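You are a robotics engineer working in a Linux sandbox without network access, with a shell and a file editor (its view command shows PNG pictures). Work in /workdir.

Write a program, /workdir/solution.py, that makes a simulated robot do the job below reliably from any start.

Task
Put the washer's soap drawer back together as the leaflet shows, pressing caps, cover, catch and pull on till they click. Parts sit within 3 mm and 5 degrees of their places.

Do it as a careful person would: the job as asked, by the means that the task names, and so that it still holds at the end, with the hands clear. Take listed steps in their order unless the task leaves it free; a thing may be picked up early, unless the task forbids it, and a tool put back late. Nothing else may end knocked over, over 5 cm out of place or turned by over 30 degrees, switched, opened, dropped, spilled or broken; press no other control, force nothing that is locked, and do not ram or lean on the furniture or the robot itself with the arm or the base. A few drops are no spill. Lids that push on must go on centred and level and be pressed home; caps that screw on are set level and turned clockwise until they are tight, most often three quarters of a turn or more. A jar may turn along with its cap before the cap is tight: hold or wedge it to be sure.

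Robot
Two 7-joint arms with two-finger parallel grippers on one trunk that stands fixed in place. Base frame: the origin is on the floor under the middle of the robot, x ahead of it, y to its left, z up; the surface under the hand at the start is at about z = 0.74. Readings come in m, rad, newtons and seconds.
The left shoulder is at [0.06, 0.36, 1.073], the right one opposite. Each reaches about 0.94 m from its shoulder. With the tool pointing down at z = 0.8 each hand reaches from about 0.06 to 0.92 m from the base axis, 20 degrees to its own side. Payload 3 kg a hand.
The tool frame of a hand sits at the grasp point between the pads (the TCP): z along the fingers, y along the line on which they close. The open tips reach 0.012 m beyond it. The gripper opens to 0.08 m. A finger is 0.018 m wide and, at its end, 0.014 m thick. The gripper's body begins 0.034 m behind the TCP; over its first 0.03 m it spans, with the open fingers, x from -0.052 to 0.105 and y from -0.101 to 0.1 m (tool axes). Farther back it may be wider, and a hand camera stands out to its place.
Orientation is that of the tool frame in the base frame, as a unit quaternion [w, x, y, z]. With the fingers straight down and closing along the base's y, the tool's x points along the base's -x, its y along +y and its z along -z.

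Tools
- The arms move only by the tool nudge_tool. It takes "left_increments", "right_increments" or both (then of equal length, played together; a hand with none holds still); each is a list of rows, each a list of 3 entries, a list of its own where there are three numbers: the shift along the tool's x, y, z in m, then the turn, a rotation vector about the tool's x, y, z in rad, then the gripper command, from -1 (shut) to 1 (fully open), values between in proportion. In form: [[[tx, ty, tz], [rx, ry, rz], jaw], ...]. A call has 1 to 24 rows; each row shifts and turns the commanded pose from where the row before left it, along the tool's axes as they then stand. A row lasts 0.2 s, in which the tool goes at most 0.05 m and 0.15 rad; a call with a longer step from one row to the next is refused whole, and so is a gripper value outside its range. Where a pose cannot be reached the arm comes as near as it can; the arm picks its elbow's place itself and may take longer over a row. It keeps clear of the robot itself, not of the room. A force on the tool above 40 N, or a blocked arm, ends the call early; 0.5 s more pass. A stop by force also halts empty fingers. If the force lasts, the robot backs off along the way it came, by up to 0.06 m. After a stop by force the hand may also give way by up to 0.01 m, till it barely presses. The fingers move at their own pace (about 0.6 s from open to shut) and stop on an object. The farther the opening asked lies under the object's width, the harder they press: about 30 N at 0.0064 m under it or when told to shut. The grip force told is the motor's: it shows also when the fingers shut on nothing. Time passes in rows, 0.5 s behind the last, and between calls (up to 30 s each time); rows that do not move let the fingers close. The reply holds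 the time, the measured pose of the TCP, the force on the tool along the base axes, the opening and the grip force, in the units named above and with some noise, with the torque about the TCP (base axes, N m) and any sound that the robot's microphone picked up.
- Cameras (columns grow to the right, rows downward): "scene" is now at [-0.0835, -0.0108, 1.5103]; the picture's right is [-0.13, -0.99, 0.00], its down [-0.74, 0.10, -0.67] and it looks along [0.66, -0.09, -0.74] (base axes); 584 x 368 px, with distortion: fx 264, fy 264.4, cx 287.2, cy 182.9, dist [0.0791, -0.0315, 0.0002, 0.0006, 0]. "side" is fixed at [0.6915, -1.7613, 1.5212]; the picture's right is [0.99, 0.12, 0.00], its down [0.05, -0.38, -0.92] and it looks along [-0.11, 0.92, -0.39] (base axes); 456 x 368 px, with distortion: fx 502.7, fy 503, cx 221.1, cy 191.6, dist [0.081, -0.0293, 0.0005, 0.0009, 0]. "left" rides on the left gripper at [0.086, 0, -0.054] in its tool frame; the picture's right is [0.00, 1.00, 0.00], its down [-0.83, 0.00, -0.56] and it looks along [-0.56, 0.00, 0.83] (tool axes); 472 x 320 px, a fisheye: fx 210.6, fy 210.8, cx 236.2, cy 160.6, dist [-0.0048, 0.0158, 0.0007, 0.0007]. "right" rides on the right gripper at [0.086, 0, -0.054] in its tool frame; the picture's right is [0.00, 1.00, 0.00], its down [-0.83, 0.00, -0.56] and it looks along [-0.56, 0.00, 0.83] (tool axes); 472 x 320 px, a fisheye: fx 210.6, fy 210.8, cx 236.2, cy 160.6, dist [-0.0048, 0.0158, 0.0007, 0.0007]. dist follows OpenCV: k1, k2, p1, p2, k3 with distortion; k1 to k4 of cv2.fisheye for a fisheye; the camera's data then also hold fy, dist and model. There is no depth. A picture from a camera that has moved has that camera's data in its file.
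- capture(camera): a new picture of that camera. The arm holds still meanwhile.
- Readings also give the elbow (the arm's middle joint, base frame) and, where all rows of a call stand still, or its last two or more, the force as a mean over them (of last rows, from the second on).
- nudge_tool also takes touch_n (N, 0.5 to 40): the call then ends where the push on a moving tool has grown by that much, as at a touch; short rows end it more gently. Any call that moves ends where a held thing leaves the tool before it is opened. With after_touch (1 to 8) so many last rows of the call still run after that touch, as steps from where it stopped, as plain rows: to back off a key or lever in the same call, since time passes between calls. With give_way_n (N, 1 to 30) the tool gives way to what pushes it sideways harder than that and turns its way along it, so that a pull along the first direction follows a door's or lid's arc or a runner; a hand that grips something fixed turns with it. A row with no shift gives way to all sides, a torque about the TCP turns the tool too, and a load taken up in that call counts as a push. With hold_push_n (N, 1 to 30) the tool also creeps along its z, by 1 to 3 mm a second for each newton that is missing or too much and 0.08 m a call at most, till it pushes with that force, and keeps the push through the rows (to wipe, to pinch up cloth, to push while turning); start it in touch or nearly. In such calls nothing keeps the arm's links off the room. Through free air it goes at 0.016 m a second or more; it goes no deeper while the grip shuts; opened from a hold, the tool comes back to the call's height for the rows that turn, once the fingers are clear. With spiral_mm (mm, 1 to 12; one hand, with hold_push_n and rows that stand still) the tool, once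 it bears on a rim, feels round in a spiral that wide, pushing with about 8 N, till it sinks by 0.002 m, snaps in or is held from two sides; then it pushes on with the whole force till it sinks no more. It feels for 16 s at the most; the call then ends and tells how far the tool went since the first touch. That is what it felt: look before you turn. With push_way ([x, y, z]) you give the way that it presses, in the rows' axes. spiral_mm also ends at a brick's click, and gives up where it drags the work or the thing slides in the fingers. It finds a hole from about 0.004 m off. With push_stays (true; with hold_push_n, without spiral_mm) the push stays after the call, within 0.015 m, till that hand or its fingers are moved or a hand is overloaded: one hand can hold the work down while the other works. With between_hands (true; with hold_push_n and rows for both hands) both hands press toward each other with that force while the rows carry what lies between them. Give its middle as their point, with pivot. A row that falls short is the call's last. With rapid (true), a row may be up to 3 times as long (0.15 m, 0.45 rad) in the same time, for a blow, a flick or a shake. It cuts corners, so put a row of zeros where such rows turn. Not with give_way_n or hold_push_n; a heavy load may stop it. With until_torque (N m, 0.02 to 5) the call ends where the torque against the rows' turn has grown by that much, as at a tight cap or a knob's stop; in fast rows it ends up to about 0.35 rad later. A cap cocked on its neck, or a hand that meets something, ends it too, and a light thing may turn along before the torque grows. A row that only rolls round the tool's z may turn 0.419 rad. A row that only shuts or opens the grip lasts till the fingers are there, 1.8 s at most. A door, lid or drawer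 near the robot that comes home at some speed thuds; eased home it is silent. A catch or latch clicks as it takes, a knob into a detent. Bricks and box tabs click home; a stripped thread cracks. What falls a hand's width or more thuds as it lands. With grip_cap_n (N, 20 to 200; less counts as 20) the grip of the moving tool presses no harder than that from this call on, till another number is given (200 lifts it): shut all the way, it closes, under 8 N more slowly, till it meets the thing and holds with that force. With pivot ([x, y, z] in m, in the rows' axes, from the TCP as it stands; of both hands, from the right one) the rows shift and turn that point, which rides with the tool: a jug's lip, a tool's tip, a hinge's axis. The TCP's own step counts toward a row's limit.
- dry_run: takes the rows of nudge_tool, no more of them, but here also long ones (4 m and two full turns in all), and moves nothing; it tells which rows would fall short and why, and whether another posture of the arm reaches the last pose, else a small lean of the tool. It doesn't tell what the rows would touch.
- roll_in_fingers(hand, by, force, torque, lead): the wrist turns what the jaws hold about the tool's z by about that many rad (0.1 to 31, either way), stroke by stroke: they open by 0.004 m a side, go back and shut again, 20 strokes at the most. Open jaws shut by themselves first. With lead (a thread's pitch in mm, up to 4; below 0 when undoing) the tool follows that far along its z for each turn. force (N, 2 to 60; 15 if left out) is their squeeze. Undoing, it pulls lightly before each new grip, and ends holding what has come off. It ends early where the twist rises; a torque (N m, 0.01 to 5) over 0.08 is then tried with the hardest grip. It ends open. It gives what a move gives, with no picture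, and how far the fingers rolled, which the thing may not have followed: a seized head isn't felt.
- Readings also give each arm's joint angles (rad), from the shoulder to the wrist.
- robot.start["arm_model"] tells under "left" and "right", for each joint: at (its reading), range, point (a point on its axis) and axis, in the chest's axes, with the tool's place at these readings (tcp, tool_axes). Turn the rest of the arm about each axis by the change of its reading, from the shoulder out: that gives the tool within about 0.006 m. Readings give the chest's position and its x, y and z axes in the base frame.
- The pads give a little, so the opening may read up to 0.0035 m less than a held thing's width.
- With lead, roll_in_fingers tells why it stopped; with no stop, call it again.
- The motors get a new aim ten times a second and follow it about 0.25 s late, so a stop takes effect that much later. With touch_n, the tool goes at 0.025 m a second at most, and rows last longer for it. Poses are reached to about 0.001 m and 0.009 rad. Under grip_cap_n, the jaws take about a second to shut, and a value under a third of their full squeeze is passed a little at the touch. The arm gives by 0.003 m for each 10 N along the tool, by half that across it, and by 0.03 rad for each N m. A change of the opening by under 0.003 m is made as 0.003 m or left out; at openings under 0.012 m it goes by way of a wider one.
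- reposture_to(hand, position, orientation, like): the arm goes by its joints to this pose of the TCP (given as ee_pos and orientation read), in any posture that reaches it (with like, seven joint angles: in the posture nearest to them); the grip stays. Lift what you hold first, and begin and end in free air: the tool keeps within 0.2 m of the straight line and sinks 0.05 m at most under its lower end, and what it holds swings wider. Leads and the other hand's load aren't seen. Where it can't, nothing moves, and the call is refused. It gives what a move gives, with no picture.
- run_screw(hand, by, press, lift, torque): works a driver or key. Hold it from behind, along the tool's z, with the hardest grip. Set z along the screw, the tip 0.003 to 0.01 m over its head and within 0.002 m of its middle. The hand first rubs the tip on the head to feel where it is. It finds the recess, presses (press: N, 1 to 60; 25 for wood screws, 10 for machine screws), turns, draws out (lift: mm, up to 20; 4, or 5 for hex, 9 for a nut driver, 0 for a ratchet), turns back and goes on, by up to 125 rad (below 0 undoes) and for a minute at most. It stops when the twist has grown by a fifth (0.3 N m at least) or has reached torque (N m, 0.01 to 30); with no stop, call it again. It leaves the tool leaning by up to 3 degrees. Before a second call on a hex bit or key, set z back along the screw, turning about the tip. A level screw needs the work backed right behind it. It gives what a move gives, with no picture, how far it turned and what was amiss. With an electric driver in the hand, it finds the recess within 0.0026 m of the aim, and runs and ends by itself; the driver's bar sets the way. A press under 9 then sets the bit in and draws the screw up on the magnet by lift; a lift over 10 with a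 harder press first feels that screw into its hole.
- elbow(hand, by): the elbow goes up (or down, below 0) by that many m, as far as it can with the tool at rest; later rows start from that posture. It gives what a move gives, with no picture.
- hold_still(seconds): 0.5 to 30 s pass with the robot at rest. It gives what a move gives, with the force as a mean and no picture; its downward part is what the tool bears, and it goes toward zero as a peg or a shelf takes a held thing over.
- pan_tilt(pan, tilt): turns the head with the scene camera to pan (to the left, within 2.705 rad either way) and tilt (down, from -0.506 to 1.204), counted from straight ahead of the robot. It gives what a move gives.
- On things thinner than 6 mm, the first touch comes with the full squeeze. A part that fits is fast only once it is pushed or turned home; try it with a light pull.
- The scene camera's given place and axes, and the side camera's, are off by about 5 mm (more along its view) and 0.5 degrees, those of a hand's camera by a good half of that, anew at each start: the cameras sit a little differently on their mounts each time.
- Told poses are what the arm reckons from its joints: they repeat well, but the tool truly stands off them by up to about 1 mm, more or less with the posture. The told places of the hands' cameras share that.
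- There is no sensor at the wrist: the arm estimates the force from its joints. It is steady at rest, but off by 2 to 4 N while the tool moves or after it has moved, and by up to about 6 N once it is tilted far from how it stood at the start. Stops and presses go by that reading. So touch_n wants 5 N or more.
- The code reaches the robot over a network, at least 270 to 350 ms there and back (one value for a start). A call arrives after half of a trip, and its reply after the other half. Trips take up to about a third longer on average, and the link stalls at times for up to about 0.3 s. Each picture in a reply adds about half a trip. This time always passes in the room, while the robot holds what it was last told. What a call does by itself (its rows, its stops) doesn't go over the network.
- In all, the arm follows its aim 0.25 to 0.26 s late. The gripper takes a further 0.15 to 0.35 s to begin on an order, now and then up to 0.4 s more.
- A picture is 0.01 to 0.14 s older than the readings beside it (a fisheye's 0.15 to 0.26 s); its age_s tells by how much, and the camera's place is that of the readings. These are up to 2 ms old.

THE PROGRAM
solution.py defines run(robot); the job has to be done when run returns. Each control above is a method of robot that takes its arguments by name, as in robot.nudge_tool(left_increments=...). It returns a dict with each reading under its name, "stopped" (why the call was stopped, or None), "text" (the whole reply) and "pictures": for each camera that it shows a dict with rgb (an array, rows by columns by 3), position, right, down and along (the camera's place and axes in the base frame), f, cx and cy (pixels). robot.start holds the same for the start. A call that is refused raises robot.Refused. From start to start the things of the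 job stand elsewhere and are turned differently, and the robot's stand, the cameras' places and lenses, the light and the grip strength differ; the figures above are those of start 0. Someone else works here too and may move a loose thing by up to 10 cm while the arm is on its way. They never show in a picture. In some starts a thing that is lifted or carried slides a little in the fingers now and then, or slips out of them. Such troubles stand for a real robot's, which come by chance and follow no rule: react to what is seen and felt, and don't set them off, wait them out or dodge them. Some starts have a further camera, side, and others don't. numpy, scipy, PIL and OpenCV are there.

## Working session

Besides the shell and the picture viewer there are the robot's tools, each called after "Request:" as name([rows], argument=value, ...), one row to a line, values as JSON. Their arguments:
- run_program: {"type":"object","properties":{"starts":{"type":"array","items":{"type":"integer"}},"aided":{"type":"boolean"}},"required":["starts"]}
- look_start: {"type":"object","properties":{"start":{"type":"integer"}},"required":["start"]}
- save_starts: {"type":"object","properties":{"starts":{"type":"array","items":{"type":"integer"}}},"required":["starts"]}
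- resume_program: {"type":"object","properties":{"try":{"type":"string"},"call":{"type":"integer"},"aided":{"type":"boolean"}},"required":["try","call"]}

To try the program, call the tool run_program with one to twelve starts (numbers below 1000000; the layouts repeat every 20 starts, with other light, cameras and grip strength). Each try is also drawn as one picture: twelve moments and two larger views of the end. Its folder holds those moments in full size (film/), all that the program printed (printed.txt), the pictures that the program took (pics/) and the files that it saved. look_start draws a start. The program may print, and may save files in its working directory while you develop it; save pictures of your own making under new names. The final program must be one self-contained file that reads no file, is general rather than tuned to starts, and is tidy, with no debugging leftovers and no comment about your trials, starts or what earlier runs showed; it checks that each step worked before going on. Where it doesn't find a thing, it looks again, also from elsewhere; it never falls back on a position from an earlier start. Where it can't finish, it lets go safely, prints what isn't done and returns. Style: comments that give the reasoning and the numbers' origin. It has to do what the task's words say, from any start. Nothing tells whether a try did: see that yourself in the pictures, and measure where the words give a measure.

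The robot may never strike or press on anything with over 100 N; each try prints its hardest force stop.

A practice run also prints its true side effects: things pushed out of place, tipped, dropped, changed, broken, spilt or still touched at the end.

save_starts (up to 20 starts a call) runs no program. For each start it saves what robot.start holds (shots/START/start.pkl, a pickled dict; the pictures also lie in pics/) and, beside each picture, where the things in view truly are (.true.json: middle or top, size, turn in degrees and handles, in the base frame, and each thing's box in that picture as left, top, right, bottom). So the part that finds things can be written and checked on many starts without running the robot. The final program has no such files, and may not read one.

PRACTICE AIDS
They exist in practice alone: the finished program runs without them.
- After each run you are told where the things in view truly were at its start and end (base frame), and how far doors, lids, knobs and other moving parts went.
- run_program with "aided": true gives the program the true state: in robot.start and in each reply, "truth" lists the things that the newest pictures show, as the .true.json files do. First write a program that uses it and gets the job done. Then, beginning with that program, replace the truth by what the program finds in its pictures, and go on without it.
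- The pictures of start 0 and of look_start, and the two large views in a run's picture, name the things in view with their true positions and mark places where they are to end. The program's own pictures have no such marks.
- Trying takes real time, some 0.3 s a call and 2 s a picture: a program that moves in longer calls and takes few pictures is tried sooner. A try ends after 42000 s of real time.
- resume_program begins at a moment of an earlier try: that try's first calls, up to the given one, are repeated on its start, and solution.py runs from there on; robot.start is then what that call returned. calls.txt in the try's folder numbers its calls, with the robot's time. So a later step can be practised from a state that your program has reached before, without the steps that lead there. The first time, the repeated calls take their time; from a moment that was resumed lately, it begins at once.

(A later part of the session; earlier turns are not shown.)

```bash
cd /workdir; cat src/f_move.py src/g_find.py
```

```text
# ----------------------------------------------------------------------------
# Moving the hands through what is known of the room.
# ----------------------------------------------------------------------------

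ROW = 0.2                   # seconds
FAR = 30 * MM               # more room between the arms than this is not told apart
EASE = 0.06                 # rad that a planned posture keeps from the joints' ends
CRUISE = 85 * MM            # over the tallest part (71 mm), wherever it may have been moved to

# A part in a hand: the grip that was planned, and the tool's pose in the part's frame as last seen.
Load = namedtuple("Load", "name grip grasp")


class Trouble(Exception):
    """Something did not go as planned: look round and take the step up again."""


class Slip(Trouble):
    """A part has fallen. It is sought where it fell before the whole table is."""


def other(hand):
    return HANDS[hand == "left"]


@lru_cache(3)
def relief_of(things, table):
    things = {name: np.reshape(T, (4, 4)) for name, T in things}
    return Relief(solids_of(things) + [(SLOTS, T) for name, T in things.items() if name == "rack"], table)


class Hands:
    """Both arms, what they hold, and the things that they have to keep clear of."""

    def __init__(self, robot):
        self.robot, self.state = robot, robot.start
        chest = pose(self.state["chest position"], np.array(self.state["chest axes"]).T)
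        self.arms = {hand: Arm(self.state["arm_model"][hand], chest) for hand in HANDS}
        self.asked = dict.fromkeys(HANDS, WIDEST)
        self.held = dict.fromkeys(HANDS)
        self.things = {}                # poses of what stands in the room
        self.table = 0.74               # as the task tells it
        self.mounts = {hand: np.eye(4) for hand in HANDS}
        self.clicks = 0
        self.chance = np.random.default_rng(0)
        self.whim = 0                   # plans that have failed for the present part

    def tool(self, hand):
        w, *xyz = self.state[hand + "_orientation"]
        return pose(self.state[hand + "_ee_pos"], Rotation.from_quat([*xyz, w]).as_matrix())

    def joints(self, hand):
        return np.array(self.state[hand + "_joint angles"])

    def opening(self, hand):
        return self.state[hand + "_opening"]

    def picture(self, hand):
        shot = self.robot.capture(camera=hand)["pictures"][hand]
        picture = Picture(shot, hand, self.mounts)
        picture.hands = [(CHIN, picture.tool), (fingers(self.opening(hand)), picture.tool),
                         *self.solids(other(hand), self.tool(other(hand)))[:2]]
        picture.loads = {load.name: self.tool(side) @ inv(load.grasp) for side, load in self.held.items() if load}
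        return picture

    def home(self, hand):
        """High up beside the arm's own shoulder, out of the other arm's way."""
        return shift(0.42, 1.6 * self.arms[hand].shoulder[1], self.table + 0.28) @ DOWN

    # -- room ----------------------------------------------------------------

    def relief(self, **changed):
        """The relief of the things, with some of them elsewhere or (None) gone."""
        things = {**self.things, **changed}
        return relief_of(tuple((name, tuple(T.flat)) for name, T in things.items() if T is not None), self.table)

    def solids(self, hand, T):
        """The shapes and poses of a hand with what it holds, for one pose of the tool or many."""
        load = self.held[hand]
        return [(PALM, T), (fingers(self.opening(hand)), T)] + (
            [(shape_of(load.name), T @ inv(load.grasp))] if load else [])

    def height(self, hand, T):
        return min(shape.lowest(B) for shape, B in self.solids(hand, T)) - self.table

    def clearance(self, hand, poses, margin):
        relief = self.relief()
        return np.min([relief.clearance(shape, B, margin) for shape, B in self.solids(hand, np.array(poses))], 0)

    def link_room(self, hand, postures):
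        """The gap between the arm's links and the table or the leaflet at each posture."""
        balls = self.arms[hand].balls(postures)
        gaps = balls[..., 2] - self.table
        if "leaflet" in self.things:
            own = apply(inv(self.things["leaflet"]), balls.reshape(-1, 3))
            gaps = np.minimum(gaps, SHAPES["leaflet"].distance(own).reshape(gaps.shape))
        return gaps.min(1) - LINK

    def stance(self, hand, q=None, T=None):
        """The balls of an arm and the solids of its hand, as they stand or at another posture."""
        if q is None:
            q, T = self.joints(hand), self.tool(hand)
        return self.arms[hand].balls(q)[0], self.solids(hand, T)

    @staticmethod
    def arm_room(one, two):
        """The least gap between two arms, given by their stances."""
        gaps = [np.linalg.norm(one[0][:, None] - two[0], axis=2).min() - 2 * LINK]
        for (_, solids), (balls, _) in ((one, two), (two, one)):
            gaps += [shape.distance(apply(inv(T), balls)).min() - LINK for shape, T in solids]
        return min(gaps + [gap(a, A, b, B, FAR) for a, A in one[1] for b, B in two[1]])

    # -- moves ---------------------------------------------------------------

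    def rows(self, hand, steps):
        jaw = float(np.clip(2 * self.asked[hand] / WIDEST - 1, -1, 1))
        return [[[float(v) for v in step[:3]], [float(v) for v in step[3:]], jaw] for step in steps]

    def heed(self, hand, reply):
        """Takes in the reply to a move; True if the move was stopped."""
        self.state = reply
        self.clicks += "snap" in str(reply.get("heard"))
        lost = "left the tool" in str(reply["stopped"])
        for side, load in self.held.items():
            if load and (self.opening(side) < 0.4 * load.grip.width or (lost and side == hand)):
                T = self.tool(side) @ inv(load.grasp)
                fall = self.relief().clearance(shape_of(load.name), T[None], 0)[0]
                self.held[side], self.things[load.name] = None, raised(T, -max(fall, 0))
                raise Slip("the part slipped out of the fingers")
        return bool(reply["stopped"])

    def play(self, hand, steps, **guard):
        """Sends steps as rows; True if the robot stopped before their end."""
        rows = self.rows(hand, steps)
        return any(self.heed(hand, self.robot.nudge_tool(**{hand + "_increments": rows[first:first + 24]}, **guard))
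                   for first in range(0, len(rows), 24))

    def steps(self, poses, speed):
        """Even steps through the poses; the turn's pace goes with the speed (m/s)."""
        spin = min(0.14, 5 * speed * ROW)
        spans = [apart(A, B) for A, B in zip(poses, poses[1:])]
        marks = np.cumsum([0] + [max(far / (speed * ROW), angle / spin, 1e-6) for far, angle in spans])
        at = np.interp(np.linspace(0, marks[-1], int(marks[-1]) + 2), marks, np.arange(len(poses)))
        legs = np.minimum(at.astype(int), len(poses) - 2)
        path = [between(poses[leg], poses[leg + 1], a - leg) for leg, a in zip(legs, at)]
        return [step_between(A, B) for A, B in zip(path, path[1:])]

    def line(self, hand, goal, speed=0.06):
        if self.play(hand, self.steps([self.tool(hand), goal], speed)):
            raise Trouble("the hand was stopped")

    def feel(self, hand, goal, touch=6, speed=0.025):
        """Goes straight toward a pose; True if the hand met something (touch, in N) on the way."""
        return self.play(hand, self.steps([self.tool(hand), goal], speed), touch_n=touch)

    def sink(self, hand, goal, entry, beyond=0.0, touch=6, speed=0.025):
        """Goes down through a pose till it is beyond it or meets something; gives the height left.

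        Friction in the joints leaves the hand up to 1 mm off after a change of direction. So it is
        aimed anew at the upright line through the goal, down to the height entry.
        """
        heights = *np.linspace(self.tool(hand)[2, 3] - goal[2, 3], entry, 3)[1:], -beyond
        for height, pace in zip(heights, (speed, speed, 0.015)):
            if self.feel(hand, raised(goal, height), touch, pace):
                break
        return self.tool(hand)[2, 3] - goal[2, 3]

    def lift(self, hand, by):
        self.line(hand, raised(self.tool(hand), by))

    def jaws(self, hand, opening):
        self.asked[hand] = min(opening, WIDEST)
        self.play(hand, [np.zeros(6)])

    def rise(self, hand):
        """Takes the hand straight up into free air; there an empty one opens, to clear the view."""
        lacking = CRUISE - self.height(hand, self.tool(hand))
        if lacking > 10 * MM:
            self.lift(hand, lacking)
        if not self.held[hand] and self.asked[hand] < WIDEST:
            self.jaws(hand, WIDEST)

    def ways(self, hand, goal, detours):
        """Paths to a pose as (postures, poses, their middle part), the plainest first.

        A path goes straight up, across and straight down. Across, it follows even turns of the
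        joints, which keeps them in range: directly, by way of home, or by a posture drawn at random.
        """
        arm, start = self.arms[hand], self.tool(hand)
        (q_start, q_goal, q_home), rooms = arm.solve([start, goal, self.home(hand)])
        # The arm's elbow drifts sideways; even turns from there would swing the hand high up.
        if rooms[0] < 0 or abs(q_start[6] - self.joints(hand)[6]) > 2:
            q_start = self.joints(hand)
        shares, strays = self.chance.random((detours, 1)), self.chance.normal(0, 0.35, (detours, 7)) * (np.arange(7) != 2)
        drawn = np.clip(q_start + shares * (q_goal - q_start) + strays, *(arm.range + (EASE, -EASE)).T)
        levels = (CRUISE, 0.14, 0.22, 0.32)
        for vias, level in [*product(([], [q_home]), levels), *(([q], CRUISE) for q in drawn)]:
            up, down = ([raised(T, z) for z in np.linspace(0, max(0, level - self.height(hand, T)), 8)]
                        for T in (start, goal))
            q_up, _ = arm.solve(up, q_start)
            q_down, room = arm.solve(down[::-1], q_goal)
            if room.min() >= 0:
                stops = [q_up[-1], *vias, q_down[0]]
                q = np.vstack([np.linspace(a, b, 3 + int(np.abs(b - a).max() / 0.04))[1:]
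                               for a, b in zip(stops, stops[1:])])
                across = list(arm.frames(q)[0])
                yield np.vstack([q_up, q, q_down]), up + across + down[::-1], across

    def allowed(self, hand, poses):
        """The robot keeps its arms apart by margins of its own, so it is asked about each path."""
        some = [poses[i] for i in np.linspace(0, len(poses) - 1, 21).astype(int)]
        rows = self.rows(hand, [step_between(A, B) for A, B in zip(some, some[1:])])
        return "would meet" not in self.robot.dry_run(**{hand + "_increments": rows})["text"]

    def clear_way(self, hand, goal, detours=0):
        """The first path that keeps 12 mm from the things and 25 mm from the other arm.

        Where one of its ends is tighter than that, the path may be as tight.
        """
        others = self.stance(other(hand))
        for postures, poses, across in self.ways(hand, goal, detours):
            links = self.link_room(hand, postures)
            if self.clearance(hand, across, 12).min() < 10 * MM or links.min() < min(links[0], links[-1], 0.015) - MM:
                continue
            ends = [self.arm_room(self.stance(hand, postures[i], poses[i]), others) for i in (0, -1)]
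            if ends[1] > 0 and all(self.arm_room(self.stance(hand, q, T), others) > min(*ends, 25 * MM) - 2 * MM
                                   for q, T in zip(postures, poses)) and self.allowed(hand, poses):
                return poses
        return None

    def follow(self, hand, poses):
        """Goes along a path. An elbow that has sunk on the way is raised, or joints would run out."""
        if self.play(hand, self.steps(poses, 0.15 if self.held[hand] else 0.2)):
            raise Trouble("the hand was stopped on its way")
        arm = self.arms[hand]
        sunk = arm.frames(arm.solve(poses[-1])[0])[1][0, 3, 2] - self.state[hand + "_elbow"][2]
        if sunk > 0.09:
            self.heed(hand, self.robot.elbow(hand=hand, by=float(sunk)))
        if apart(self.tool(hand), poses[-1])[0] > 5 * MM:
            self.line(hand, poses[-1])
            if apart(self.tool(hand), poses[-1])[0] > 5 * MM:
                raise Trouble("the hand fell short of its goal")

    def go(self, hand, goal):
        poses = self.clear_way(hand, goal, detours=150)
        if poses is None:
            raise Trouble("no clear way")
        self.follow(hand, poses)

    def twist(self, hand):
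        """How far the upper arm of an empty hand has wound itself round on its ways (rad)."""
        return 0 if self.held[hand] else abs(self.joints(hand)[2])

    def park(self, hand):
        """Takes a hand home. There it has the room to unwind into the posture that plans count on."""
        home = self.home(hand)
        if apart(self.tool(hand), home)[0] > 0.02:
            self.go(hand, home)
        if self.twist(hand) > 0.7:
            *xyz, w = Rotation.from_matrix(home[:3, :3]).as_quat().tolist()
            with suppress(self.robot.Refused):
                self.heed(hand, self.robot.reposture_to(hand=hand, position=home[:3, 3].tolist(), orientation=[w, *xyz],
                                                        like=self.arms[hand].solve(home)[0][0].tolist()))

    def travel(self, hand, goal):
        """Goes to a pose through free air, after the other hand has made way."""
        self.park(other(hand))
        self.go(hand, goal)


# ----------------------------------------------------------------------------
# Searching pictures for a part.
#
# The pictures are laid onto a level plane at the height of the part's top. There the edges of
# that top fall on one another, and all others drift apart. A rectangle of the top's size is tried
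# at every place and turn, and the best few are handed on to be fitted and judged.
# ----------------------------------------------------------------------------

def plan_view(pictures, tone, grid, blur):
    """On a grid of points: how much of a part's colour the pictures show, and which way it grows."""
    total, weights = 0, 0
    for picture in pictures:
        pixels = picture.project(grid).astype(np.float32)
        colours = picture.sample(pixels, blur)
        light = np.maximum(colours @ BRIGHT, 0) + 10
        value = colours @ TONES[tone] / light / 2 if tone in TONES else np.log(light)
        slope = np.stack(np.gradient(value))
        layers = np.array([np.clip(value, 0, 1) * (tone in TONES), *slope / (np.hypot(*slope) + 0.05)])
        sight = picture.camera[:3, 3] - grid
        weight = cv2.remap(picture.open, pixels, None, cv2.INTER_LINEAR) * np.maximum(sight[..., 2], 0)
        weight /= np.linalg.norm(sight, axis=-1) ** 3          # as many pixels as it spends on the spot
        total, weights = total + weight * layers, weights + weight
    return total / (weights + 2)


def top_of(shape, rest):
    """The uppermost face of a part's block as it rests: its middle, and its half sides as vectors."""
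    lo, hi = shape.block
    sides = rest[:3, :3] * (hi - lo) / 2
    up = np.argmax(np.abs(rest[2, :3]))
    return apply(rest, (lo + hi) / 2) + sides[:, up] * np.sign(sides[2, up]), np.delete(sides, up, 1).T[:, :2]


def rectangle_scores(layers, halves, yaw):
    """How well a rectangle (half sides in cells), turned by yaw, fits a plan view at each cell.

    The sides count by the root of their evidence, so that four faint ones beat one strong line.
    """
    span = int(np.hypot(*layers.shape[1:]))
    M = cv2.getRotationMatrix2D((layers.shape[2] / 2, layers.shape[1] / 2), -yaw / DEG, 1)
    M[:, 2] += (span - np.array(layers.shape[:0:-1])) / 2
    layers = np.tensordot(turn(x=-yaw)[:3, :3].astype(np.float32), layers, 1)
    colour, *slopes = (cv2.warpAffine(layer, M, (span, span)) for layer in layers)
    cells = np.rint(halves).astype(int)
    score = cv2.blur(colour, tuple(2 * cells[::-1] - 1))
    for axis, slope in enumerate(slopes):
        length = 2 * cells[1 - axis] + 1
        mean = cv2.blur(slope, (length, 1) if axis == 0 else (1, length))
        for side in (1, -1):
            share = 0.5 * np.sqrt(cells[1 - axis]) / np.sqrt(cells).sum()
            score += share * np.sqrt(np.maximum(side * np.roll(mean, side * cells[axis], axis), 0))
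    return cv2.warpAffine(score, M, layers.shape[:0:-1], flags=cv2.WARP_INVERSE_MAP | cv2.INTER_LINEAR)


def proposals(name, rest, pictures, area, relief, count):
    """The poses in which a resting part's top best fits the pictures, within an area (two corners)."""
    shape = shape_of(name)
    middle, sides = top_of(shape, rest)
    halves = np.linalg.norm(sides, axis=1)
    grain = np.clip(halves.min() / 6, 1.7 * MM, 4 * MM)
    halves = np.maximum(halves / grain, 1)
    reach = int(np.hypot(*halves)) + 2
    (x0, y0), (x1, y1) = np.array(area) + np.array([[-reach], [reach]]) * grain
    grid = np.moveaxis(np.mgrid[x0:x1:grain, y0:y1:grain, :1], 0, -1)[:, :, 0] + [0, 0, middle[2]]
    # What other things already account for is no evidence.
    layers = np.hstack([plan_view(pictures, shape.tone, strip, grain / (3 * MM)) * (relief.above(strip, 3) > 0.5 * MM)
                        for strip in np.array_split(grid, 1 + grid.size // 200000)]).astype(np.float32)
    best, yaws = np.zeros((2, *grid.shape[:2]))
    for yaw in np.linspace(0, np.pi, 8 + int(1.5 * reach), endpoint=False):
        score = rectangle_scores(layers, halves, yaw)
        yaws[score > best] = yaw - heading_of(sides[0])
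        best = np.maximum(best, score)
    peaks = np.argwhere((best == ndimage.maximum_filter(best, 7 + int(halves.min()))) & (best > 0))
    peaks = peaks[np.all((peaks >= reach) & (peaks < np.array(best.shape) - reach), 1)]
    alike = abs(rest[2, 2]) > 0.99 and len(twins(name)) > 1
    return [shift(*grid[i, j, :2]) @ turn(z=yaws[i, j] + half) @ shift(*-middle[:2]) @ rest
            for i, j in sorted(peaks, key=lambda peak: -best[tuple(peak)])[:count]
            for half in ((0,) if alike else (0, np.pi))]


def socket_evidence(name, T, pictures, around):
    """Above 0 where the pictures show dark sockets in the underside of a part at T.

    It is below 0 where they show that face plain, and 0 where they do not show it.
    """
    places, solid = SOCKETS.get(kind(name), ((), 0))
    circle = apply_each(twins("cap"), np.array([[MM, 0, 0]]))[:, 0]
    total, weights = 0, 0
    for y in places:
        points = apply(T @ shift(y=y * MM), np.vstack([circle, solid * circle]))
        for picture in pictures:
            sight = picture.camera[:3, 3] - points[0]
            facing = -unit(sight) @ T[:3, 2]
            if facing > 0.25 and picture.shows(points, around + picture.hands).all():
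                hole, face = np.split(picture.sample(picture.project(points)).max(1), 2)
                weight = (facing / np.linalg.norm(sight)) ** 2
                total += weight * np.clip(0.75 - hole.mean() / (np.median(face) + 1), -0.25, 0.25)
                weights += weight
    return total / (weights + 2)


# ----------------------------------------------------------------------------
# A part that has fallen may lean on anything. Poses are drawn at random, and those whose edges
# best meet edges that nothing else accounts for are bred from.
# ----------------------------------------------------------------------------

SLANTS = 12                 # edges are sorted into so many directions


def stray_edges(picture, tone, things):
    """For each direction, a map of the unexplained edges that may belong to a part of this tone."""
    image = picture.blurred(0.8)
    light = np.maximum(image @ BRIGHT, 0) + 15
    if tone in TONES:
        colour = image @ TONES[tone] / light
        channels, fitting = (np.log(light), colour), colour > 0.2
    else:
        channels, fitting = (np.log(light),), np.ptp(image, axis=2) / light < 0.25
    fitting = cv2.dilate(fitting.astype(np.uint8), np.ones((5, 5))) * picture.open
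    maps = np.zeros((SLANTS, *light.shape), np.float32)
    for channel in channels:
        slope = np.stack(np.gradient(channel)[::-1], -1)
        steepness = np.linalg.norm(slope, axis=-1)
        rows, columns = np.nonzero(fitting * (steepness > 0.015))
        normals = unit(slope[rows, columns])
        ahead, behind = (ndimage.map_coordinates(steepness, (rows + s * normals[:, 1], columns + s * normals[:, 0]),
                                                 order=1) for s in (1, -1))
        crest = steepness[rows, columns] >= np.maximum(ahead, behind)
        crest[crest] = ~picture.claimed(marks(np.c_[columns, rows][crest], normals[crest]), things)
        slants = np.rint(heading_of(normals.T) / np.pi * SLANTS).astype(int) % SLANTS
        np.maximum.at(maps, (slants[crest], rows[crest], columns[crest]),
                      np.minimum(steepness[rows, columns][crest] / 0.05, 1))
    return maps


def meeting_edges(shape, poses, views, count):
    """How well about so many edge points of a shape meet the views' edges, at each of many poses."""
    some = slice(None, None, max(1, len(shape.points) // count))
    points, tangents, face1, face2 = (a[some] for a in (shape.points, shape.tangents, shape.face1, shape.face2))
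    scores = np.zeros(len(poses))
    for picture, depths, maps in views:
        to_camera = inv(picture.camera) @ poses
        eyes = -np.einsum("nji,nj->ni", to_camera[:, :3, :3], to_camera[:, :3, 3])
        front1, front2 = (eyes @ face.T > np.sum(face * points, 1) for face in (face1, face2))
        seen = (front1 != front2) | (front1 & (np.sum(face1 * face2, 1) < 0.5))
        at, ahead = (apply_each(to_camera, p)[seen] for p in (points, points + MM * tangents))
        pixels = picture.pixels(at)
        slants = np.rint((heading_of((picture.pixels(ahead) - pixels).T) / np.pi + 0.5) * SLANTS).astype(int) % SLANTS
        columns, rows = np.clip(np.rint(pixels), 0, picture.size - 1).astype(int).T
        gains = (maps[slants, rows, columns] - 0.3) * (np.linalg.norm(at, axis=1) < depths[rows, columns] + 4 * MM)
        scores += np.bincount(np.nonzero(seen)[0], gains, len(poses))
    return scores


def fallen_poses(name, pictures, things, relief, around, reach):
    """The most likely poses of a part that lies anyhow, within reach of a point."""
    shape, chance = shape_of(name), np.random.default_rng(0)
    edges = [(p, p.depths(solids_of(things) + p.hands), stray_edges(p, shape.tone, things)) for p in pictures]
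    extent = (shape.hi - shape.lo) / 2
    levers = np.sqrt(np.sum(extent ** 2) - extent ** 2)
    poses = np.tile(np.eye(4), (60000, 1, 1))
    poses[:, :3, :3] = Rotation.random(len(poses), random_state=0).as_matrix()
    poses[:, :2, 3] = around[:2] + chance.normal(0, reach / 2, (len(poses), 2))
    poses = poses @ shift(*-shape.middle)
    # It lies somewhere between the table and the top of what is under it.
    low, high = relief.table - shape.lowest(poses), -relief.clearance(shape, poses, 4)
    poses[:, 2, 3] += low + (high - low) * chance.random(len(poses))
    for spread, kept, count in ((10, 1500, 50), (7, 600, 70), (4, 200, 120), (2, 60, 200)):
        views = []
        for picture, depths, maps in edges:
            wide = ndimage.maximum_filter(maps, (3, spread + 1, spread + 1), mode="wrap")
            views.append((picture, depths, ndimage.uniform_filter(wide, (1, spread + 1, spread + 1))))
        scores = np.concatenate([meeting_edges(shape, batch, views, count)
                                 for batch in np.array_split(poses, 1 + len(poses) // 1500)])
        best = np.argsort(-scores)[:kept]
        poses, scores = poses[best], scores[best]
        for _ in range(25):
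            steps = chance.normal(0, 1, (kept, 6)) * spread * MM * 2 ** chance.uniform(-2, 1, (kept, 1))
            moves = np.tile(np.eye(4), (kept, 1, 1))
            moves[:, :3, :3], moves[:, :3, 3] = Rotation.from_rotvec(steps[:, 3:] / levers).as_matrix(), steps[:, :3] / 2
            tries = poses @ shift(*shape.middle) @ moves @ shift(*-shape.middle)
            tries[:, 2, 3] += np.maximum(relief.table - shape.lowest(tries), 0)
            gains = meeting_edges(shape, tries, views, count)
            poses[gains > scores], scores = tries[gains > scores], np.maximum(gains, scores)
    poses, distinct = poses[np.argsort(-scores)], []
    for T in poses:
        if all(KDTree(apply(B, shape.corners)).query(apply(T, shape.corners))[0].mean() > 3 * MM for B in distinct):
            distinct.append(T)
    return distinct[:6]
```

```bash
cd /workdir; cat src/h_plan.py
```

```text
# ----------------------------------------------------------------------------
# Choosing grasps, and how a part gets from where it lies to its seat.
# ----------------------------------------------------------------------------

# Where the pads' middle may go (mm), along which axis they close, how thick the part is there, and
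# what speaks against it. The costly ones are for parts that have fallen or lie hemmed in.
PINCHES = {
    "divider": [((x, 0, 38), 1, 3.6, abs(x) / 60) for x in (0, 55, -55, 95, -95)]
    + [((x, 0, z), axis, width, 2 + abs(x) / 60) for x in (0, 55, -55, 90, -90)
       for z, axis, width in ((23, 2, 46), (8, 1, 3.6))],
    "green": [((0, 0, 43), 0, 3.6, 0), ((0, 0, 14), 1, 56, 2), ((0, 0, 25), 2, 51, 3), ((0, 0, 8), 0, 3.6, 2)]
    + [((0, y, z), 0, 3.6, 2) for y in (21, -21) for z in (8, 25, 43)],
    "gate": [((0, 0, 52), 0, 3.6, 0), ((0, 0, 14), 1, 56, 2), ((0, 0, 30), 2, 60, 3), ((0, 0, 8), 0, 3.6, 2)]
    + [((0, y, z), 0, 3.6, 2) for y in (21, -21) for z in (8, 22, 36)],
    "insert": [((20.1, 0, 28.5), 0, 3.2, 0)] + [((x, 0, z), 1, 56, 3) for x in (0, 50, -50) for z in (10, 32)]
    + [((x, y, 21), 2, 42, 3) for x in (0, 50, -50) for y in (20, -20)]
    + [((x, y, 34), 1, 2.7, 3) for x in (0, 45, -45) for y in (26.8, -26.8)],
    "cap": [((0, 0, 20), 1, 18, 0), ((0, 0, 8), 1, 18, 1), ((0, 0, 13.5), 2, 27, 1), ((7, 0, 13.5), 2, 27, 3)],
    "cover": [((0, 0, 20.5), 1, 7, 0)] + [((x, 0, 9), 1, 55, 3) for x in (0, 45, -45)]
    + [((x, y, 9), 2, 3, 3) for x in (40, -40) for y in (21, -21)],
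    "catch": [((0, 0, 19), 1, 20, 0), ((0, 0, 19), 0, 30, 0.5), ((0, 0, 11), 1, 20, 1), ((0, 0, 11), 0, 30, 1),
              ((0, 0, 11), 2, 22, 1)] + [((x, 0, 11), axis, width, 3) for x in (9, -9) for axis, width in ((1, 20), (2, 22))],
    "panel": [((0, y, 64), 0, 20, abs(y) / 25) for y in (0, 50, -50)] + [((19, 0, 11), 2, 21, 3)]
    + [((0, y, z), axis, width, 3) for y in (64, -64) for z, axis, width in ((35.5, 2, 71), (35.5, 0, 20), (8, 0, 20))],
    "pull": [((0, y, 23.5), 0, 17, abs(y) / 20) for y in (0, 38, -38)]
    + [((0, y, 10), axis, width, 2) for y in (0, 38, -38) for axis, width in ((0, 17), (2, 20))],
}

# No finger fits between the pull and the panel's face. So the pull is held by its top 5 mm and let
# go where the fingertips reach the panel's top, this far over its seat; the face guides it down.
PULL_DROP = 36.5 * MM

# A grip: which hand, which of the part's grasps, and how wide the part is there. To take the part,
# the hand comes with an opening to the approach pose in the frame start (the part's, or a twin's).
# Where that is askew to the grasp, the closing pads turn the part square.
Grip = namedtuple("Grip", "cost hand index grasp width start approach opening askew")

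# A carry ends with the part at its seat ("seat"), on the table ("table", or "drag" if it is not
# lifted) or in the air ("pass"), where the other hand takes it over.
Carry = namedtuple("Carry", "name grip goal end taker", defaults=[None])


@lru_cache(None)
def grasps(part):
    """All grasps of a part: the tool's poses in its frame, their widths and costs."""
    shape, rows = SHAPES[part], []
    pad = np.mgrid[-8.5:9, 0:1, -4.5:12].reshape(3, -1).T * MM          # a point for each square mm
    for point, axis, width, cost in PINCHES[part]:
        for y in (np.eye(3)[axis], -np.eye(3)[axis]):
            z = np.eye(3)[0] if axis == 2 else -np.eye(3)[2]
            for pitch in range(-180, 180, 15 if cost > 1 else 5):
                for back in (0, 4, 8):
                    T = pose(np.array(point) * MM, np.c_[np.cross(y, z), y, z]) @ turn(y=pitch * DEG)
                    T = T @ shift(z=-PAD - back * MM)
                    touching = min(np.sum(shape.distance(apply(T @ shift(y=side * (width / 2 - 0.7) * MM), pad)) < 0)
                                   for side in (-1, 1))
                    if (touching >= 30 and shape.nearest(apply(T, fingers((width + 6) * MM).skin), FAR) > 1 * MM
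                            and PALM.nearest(apply(inv(T), shape.skin), FAR) > 4 * MM):
                        rows.append((T, width * MM, cost + 0.1 * back + 20 / touching))
    return [np.array(column) for column in zip(*rows)]


def askew_to(tools, yaw, roll):
    """Tool poses turned about their pads: round the upright, and so that one finger dips."""
    pads = tools[..., :3, 3] + PAD * tools[..., :3, 2]
    axes = unit(np.cross(tools[..., :3, 1], (0, 0, 1)))
    R = turn(z=yaw)[:3, :3] @ Rotation.from_rotvec(roll * axes).as_matrix()
    turned = tools.copy()
    turned[:, :3, :3] = R @ tools[:, :3, :3]
    turned[:, :3, 3] = pads - PAD * turned[:, :3, 2]
    return turned


def squared(grip, grasp):
    """A grasp as the closed pads make it: they centre the part between them and square it up."""
    return nudged(grip.grasp, step_between(grip.grasp, grasp) * [1, 0, 1, 0, 1, 0])


class Planner:
    """Finds the next carry for one part."""

    def __init__(self, hands, name):
        self.hands, self.name, self.shape = hands, name, shape_of(name)
        self.grasps, self.widths, self.costs = grasps(kind(name))
        self.finals = None

    def efforts(self, hand, tools, wanted):
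        """How awkward the wanted ones of these poses are; infinite for the rest and out of reach.

        After repeated failures chance has a say, so that the same plan is not tried for ever.
        """
        efforts = np.full(len(tools), np.inf)
        if wanted.any():
            q, room = self.hands.arms[hand].solve(tools[wanted])
            lean = np.arccos(np.clip(-tools[wanted, 2, 2], -1, 1))
            chance = np.clip(self.hands.whim - 1, 0, 3) * self.hands.chance.random(len(q))
            efforts[wanted] = np.where((room > EASE) & (self.hands.link_room(hand, q) > 0.01),
                                       3 * lean + 4 * np.maximum(0.4 - room, 0) + 0.7 * chance, np.inf)
        return efforts

    def openings(self, relief, tools, widths, plays=(12, 8, 5, 3)):
        """The widest openings (play in mm a side) with which the hand comes down freely, or 0."""
        openings = np.zeros(len(tools))
        left = tools[:, 2, 2] < -0.4
        left[left] = PALM.lowest(tools[left]) > self.hands.table + 4 * MM
        left[left] = relief.clearance(PALM, tools[left], 5) > 4 * MM
        for play in plays:
            for width in np.unique(widths[left]):
                opening, some = np.clip(width + 2 * play * MM, NARROWEST, WIDEST), left & (widths == width)
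                some[some] = relief.clearance(fingers(opening), tools[some], 1) > 0.8 * MM
                openings[some], left[some] = opening, False
        return openings

    def grips(self, T, askew=False):
        """The ways to take the part where it lies, the easiest first."""
        starts, count = T @ twins(self.name), len(self.grasps)
        square = (starts[:, None] @ self.grasps).reshape(-1, 4, 4)
        index = np.flatnonzero(square[:, 2, 2] < -0.4)
        square, best = square[index], {}
        relief, around = (self.hands.relief(**{self.name: there}) for there in (T, None))
        for yaw, roll in [(y, r) for y in range(-60, 61, 20) for r in (0, 12, -12, 24, -24)] if askew else [(0, 0)]:
            tools, widths = askew_to(square, yaw * DEG, roll * DEG), self.widths[index % count]
            openings = self.openings(relief, tools, widths, (30, 20, 12, 8, 5) if askew else (12, 8, 5, 3))
            if askew:       # the jaws need room to close in, and the part to turn into
                for width, play in product(np.unique(widths), (0, 10)):
                    wide = (widths == width) & (openings > width + 2 * play * MM)
                    openings[wide] *= around.clearance(fingers(width + 2 * play * MM), tools[wide], 0) > 0
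            if yaw:
                free = np.flatnonzero(openings)
                turned = askew_to(square[free], yaw * DEG, 0) @ np.linalg.inv(self.grasps[index[free] % count])
                openings[free] *= around.clearance(self.shape, turned, 3) > -7 * MM
            for hand in HANDS:
                costs = (self.efforts(hand, tools, openings > 0) + self.costs[index % count]
                         + 0.03 * abs(yaw) + 0.05 * abs(roll) + 0.3 * (openings < widths + 12 * MM))
                for i in np.flatnonzero(np.isfinite(costs)):
                    start, k = starts[index[i] // count], index[i] % count
                    if (hand, k) not in best or costs[i] < best[hand, k].cost:
                        best[hand, k] = Grip(costs[i], hand, k, self.grasps[k], widths[i], start,
                                             inv(start) @ tools[i], openings[i], askew)
        return sorted(best.values(), key=lambda grip: grip.cost)

    def at_seat(self):
        """For each hand and grasp, the effort of holding the part at its seat and the pose for it."""
        if self.finals is None:
            seat = raised(seat_of(self.hands.things, self.name), PULL_DROP * (self.name == "pull"))
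            ends = (seat @ twins(self.name))[::2 if kind(self.name) == "cap" else 1]
            tools = (ends[:, None] @ self.grasps).reshape(-1, 4, 4)
            relief = self.hands.relief(**{self.name: seat})
            free = self.openings(relief, tools, np.tile(self.widths, len(ends)), (3,)) > 0
            efforts = {hand: self.efforts(hand, tools, free).reshape(len(ends), -1) for hand in HANDS}
            self.finals = {hand: (table.min(0), ends[table.argmin(0)]) for hand, table in efforts.items()}
        return self.finals

    def direct(self, grips):
        finals = self.at_seat()
        costs = [np.inf if grip.askew else grip.cost + finals[grip.hand][0][grip.index] for grip in grips]
        if not np.isfinite(costs).any():
            return None
        grip = grips[np.argmin(costs)]
        return Carry(self.name, grip, "seat", finals[grip.hand][1][grip.index])

    def spots(self):
        """Two free places on the table near the robot, where both hands reach."""
        hands = self.hands
        grid = np.array([(x, y, hands.table + 0.004) for x in np.arange(0.38, 0.69, 0.02)
                         for y in np.arange(-0.4, 0.41, 0.02)])
        free = np.min([shape_of(name).distance(apply(inv(T), grid))
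                       for name, T in hands.things.items() if name != self.name], 0) - self.shape.size / 2
        merit = np.minimum(free, 0.12) - 0.2 * np.hypot(grid[:, 0] - 0.48, 0.7 * grid[:, 1])
        for _ in range(2):
            spot = grid[np.argmax(merit)]
            merit[np.linalg.norm(grid - spot, axis=1) < 0.15] = -np.inf
            yield shift(*spot[:2], hands.table)

    def relays(self, grips, rest):
        """Carries that lay the part on a free spot in this way, with the pose it comes to rest in.

        To be turned over it may be set down up to 15 degrees aslant; it rights itself from that.
        """
        relief, tilts = self.hands.relief(**{self.name: None}), (0, 5, -5, 10, -10, 15, -15)
        if grips[0].start[2, :3] @ rest[2, :3] > 0.95:
            grips, tilts = grips[:100], (0,)
        held, widths, costs, hands = (np.array([getattr(grip, field) for grip in grips])
                                      for field in ("grasp", "width", "cost", "hand"))
        for spot in self.spots():
            found = []
            for yaw in range(0, 360, 30):
                T = spot @ turn(z=yaw * DEG) @ rest
                if relief.clearance(self.shape, T[None], 10)[0] < -1 * MM:
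                    continue
                tools = np.vstack([T @ held @ turn(y=tilt * DEG) for tilt in tilts])
                ends = tools @ np.tile(np.linalg.inv(held), (len(tilts), 1, 1))
                tools[:, 2, 3] += self.hands.table - self.shape.lowest(ends)
                free = self.openings(relief, tools, np.tile(widths, len(tilts)), (4,)) > 0
                total = np.min([self.efforts(hand, tools, free & np.tile(hands == hand, len(tilts)))
                                for hand in HANDS], 0) + (costs + 0.1 * np.abs(tilts)[:, None]).ravel()
                i = np.argmin(total)
                if np.isfinite(total[i]):
                    grip = grips[i % len(grips)]
                    found.append((total[i], yaw, Carry(self.name, grip, "table", tools[i] @ inv(grip.grasp)), T))
            yield from ((carry, T) for _, _, carry, T in islice(sorted(found), 0, 9, 3))

    def passes(self, grips):
        """A carry after which the other hand holds the part fit for its seat, or else to stand it up."""
        hands, pairs = self.hands, []
        upright = np.where(self.grasps[:, 2, 2] < -0.75, 10, np.inf)
        palms = (self.grasps @ shift(z=-67 * MM))[:, :3, 3]
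        for grip in grips[:300]:
            efforts = np.minimum(self.at_seat()[other(grip.hand)][0], upright) + self.costs
            efforts[np.linalg.norm(palms - palms[grip.index], axis=1) < 0.12] = np.inf
            pairs += [(grip.cost + efforts[k], grip, k) for k in np.flatnonzero(np.isfinite(efforts))]
        middle = shift(0.52, 0, hands.table + 0.22)
        meetings = np.array([middle @ pose(rotation=R) @ shift(*-self.shape.middle)
                             for R in Rotation.random(1500, random_state=0).as_matrix()])
        for _, grip, k in sorted(pairs, key=lambda pair: pair[0]):
            taker = Grip(0, other(grip.hand), k, self.grasps[k], self.widths[k], np.eye(4), self.grasps[k],
                         self.widths[k] + 20 * MM, False)
            solids = [[(PALM, g.grasp), (fingers(g.width + 20 * MM), g.grasp)] for g in (grip, taker)]
            if any(gap(a, A, b, B, FAR) < 20 * MM for a, A in solids[0] for b, B in solids[1]):
                continue
            tools = [meetings @ g.grasp for g in (grip, taker)]
            total = np.where(np.maximum(tools[0][:, 2, 2], tools[1][:, 2, 2]) < -0.1, 0, np.inf)
            for g, poses in zip((grip, taker), tools):
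                for back in (0, 0.1):
                    total += self.efforts(g.hand, poses @ shift(z=-back), np.isfinite(total)) ** 2
            for i in np.argsort(total)[:np.isfinite(total).sum()]:
                arms = [hands.arms[g.hand].balls(hands.arms[g.hand].solve(poses[i])[0])[0]
                        for g, poses in zip((grip, taker), tools)]
                if hands.arm_room(*((balls, [(PALM, poses[i])]) for balls, poses in zip(arms, tools))) > 19 * MM:
                    return Carry(self.name, grip, "pass", meetings[i], taker)
        return None

    def route(self, grips, relays):
        """The first carry of a way to the seat with up to so many stops on the table."""
        carry = grips and self.direct(grips)
        if carry or not grips:
            return carry
        usable = [rest for rest in rests(kind(self.name)) if relays > 1 or (relays and rest[2, 2] > 0.99)]
        for rest in sorted(usable, key=lambda rest: -rest[2, :3] @ (grips[0].start[2, :3] + (0, 0, 1.5))):
            for carry, T in self.relays(grips, rest):
                if self.route(self.grips(T), relays - 1):
                    return carry
        return self.passes(grips) if relays and self.shape.size > 0.06 else None

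    def toward_seat(self, grips):
        if any(np.isfinite(efforts).any() for efforts, _ in self.at_seat().values()):
            return self.route(grips, 1) or self.route(grips, 2)
        return None

    def aside(self, grips):
        """A carry that merely puts the part out of the way: if possible as it stood, else as it hangs."""
        if not grips:
            return None
        usual = sorted(rests(kind(self.name)), key=lambda rest: -rest[2, :3] @ grips[0].start[2, :3])
        hanging = standing(self.shape, DOWN @ inv(grips[0].grasp))
        return next((carry for rest in usual + [hanging] for carry, _ in self.relays(grips, rest)), None)

    def dragging(self, T):
        """A carry that draws a hemmed-in part into the open, under the tips of the shut fingers."""
        hands = self.hands
        relief, top = hands.relief(**{self.name: None}), middle_of(self.name, T)
        top[2] -= hands.relief().above(top, 3)
        tools = np.array([shift(*top) @ turn(z=yaw * DEG) @ turn(x=roll * DEG, y=pitch * DEG) @ DOWN @ shift(z=-TIP)
                          for yaw in range(0, 360, 15) for pitch in (0, 15, -15, 30) for roll in (0, 12, -12)])
        slides = [np.array([shift(*step) for step in np.linspace(0, far * turn(z=heading * DEG)[:3, 0], 11)])
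                  for heading in range(0, 360, 15) for far in (0.04, 0.08)]
        rooms = np.min([[gap(self.shape, slide[-1] @ T, shape, B, 0.1) for slide in slides]
                        for shape, B in solids_of(hands.things, [self.name])], 0)
        for slide in [slides[i] for i in np.argsort(-rooms) if rooms[i] > 15 * MM]:
            if relief.clearance(self.shape, slide[2:] @ T, 0).min() < -2 * MM:
                continue
            free = np.min([relief.clearance(shape, B @ tools, 2) for B in slide for shape in (PALM, fingers(0))], 0) > 0
            efforts = np.array([sum(self.efforts(hand, B @ tools, free) for B in slide[::10]) for hand in HANDS])
            if np.isfinite(efforts).any():
                side, i = np.unravel_index(np.argmin(efforts), efforts.shape)
                touch = inv(T) @ tools[i]
                return Carry(self.name, Grip(0, HANDS[side], None, touch, 0, T, touch, 0, False), "drag", slide[-1] @ T)
        return None

    def onward(self, T):
        return self.toward_seat(self.grips(T)) or self.toward_seat(self.grips(T, askew=True))

    def into_the_open(self, T):
        return self.aside(self.grips(T)) or self.aside(self.grips(T, askew=True)) or self.dragging(T)


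def next_carry(hands, name, loose):
    """The next carry for a part, or for a loose neighbour that keeps the hands from it or its seat.

    A part that lies too hemmed in for a way to its seat is first brought into the open.
    """
    things, T = hands.things, hands.things[name]
    gaps = {n: min(gap(shape_of(name), B, shape_of(n), things[n], 0.15) for B in (T, seat_of(things, name)))
            for n in loose if n != name}
    for plan in (Planner.onward, Planner.into_the_open):
        carry = plan(Planner(hands, name), T)
        if carry:
            return carry
        neighbours = {n: things.pop(n) for n in sorted(gaps, key=gaps.get) if gaps[n] < 0.15}
        helps = neighbours and plan(Planner(hands, name), T)
        things.update(neighbours)
        for neighbour in neighbours if helps else ():
            planner = Planner(hands, neighbour)
            carry = planner.aside(planner.grips(things[neighbour]))
            if carry:
                return carry
    raise Trouble("no grasp within reach")
```

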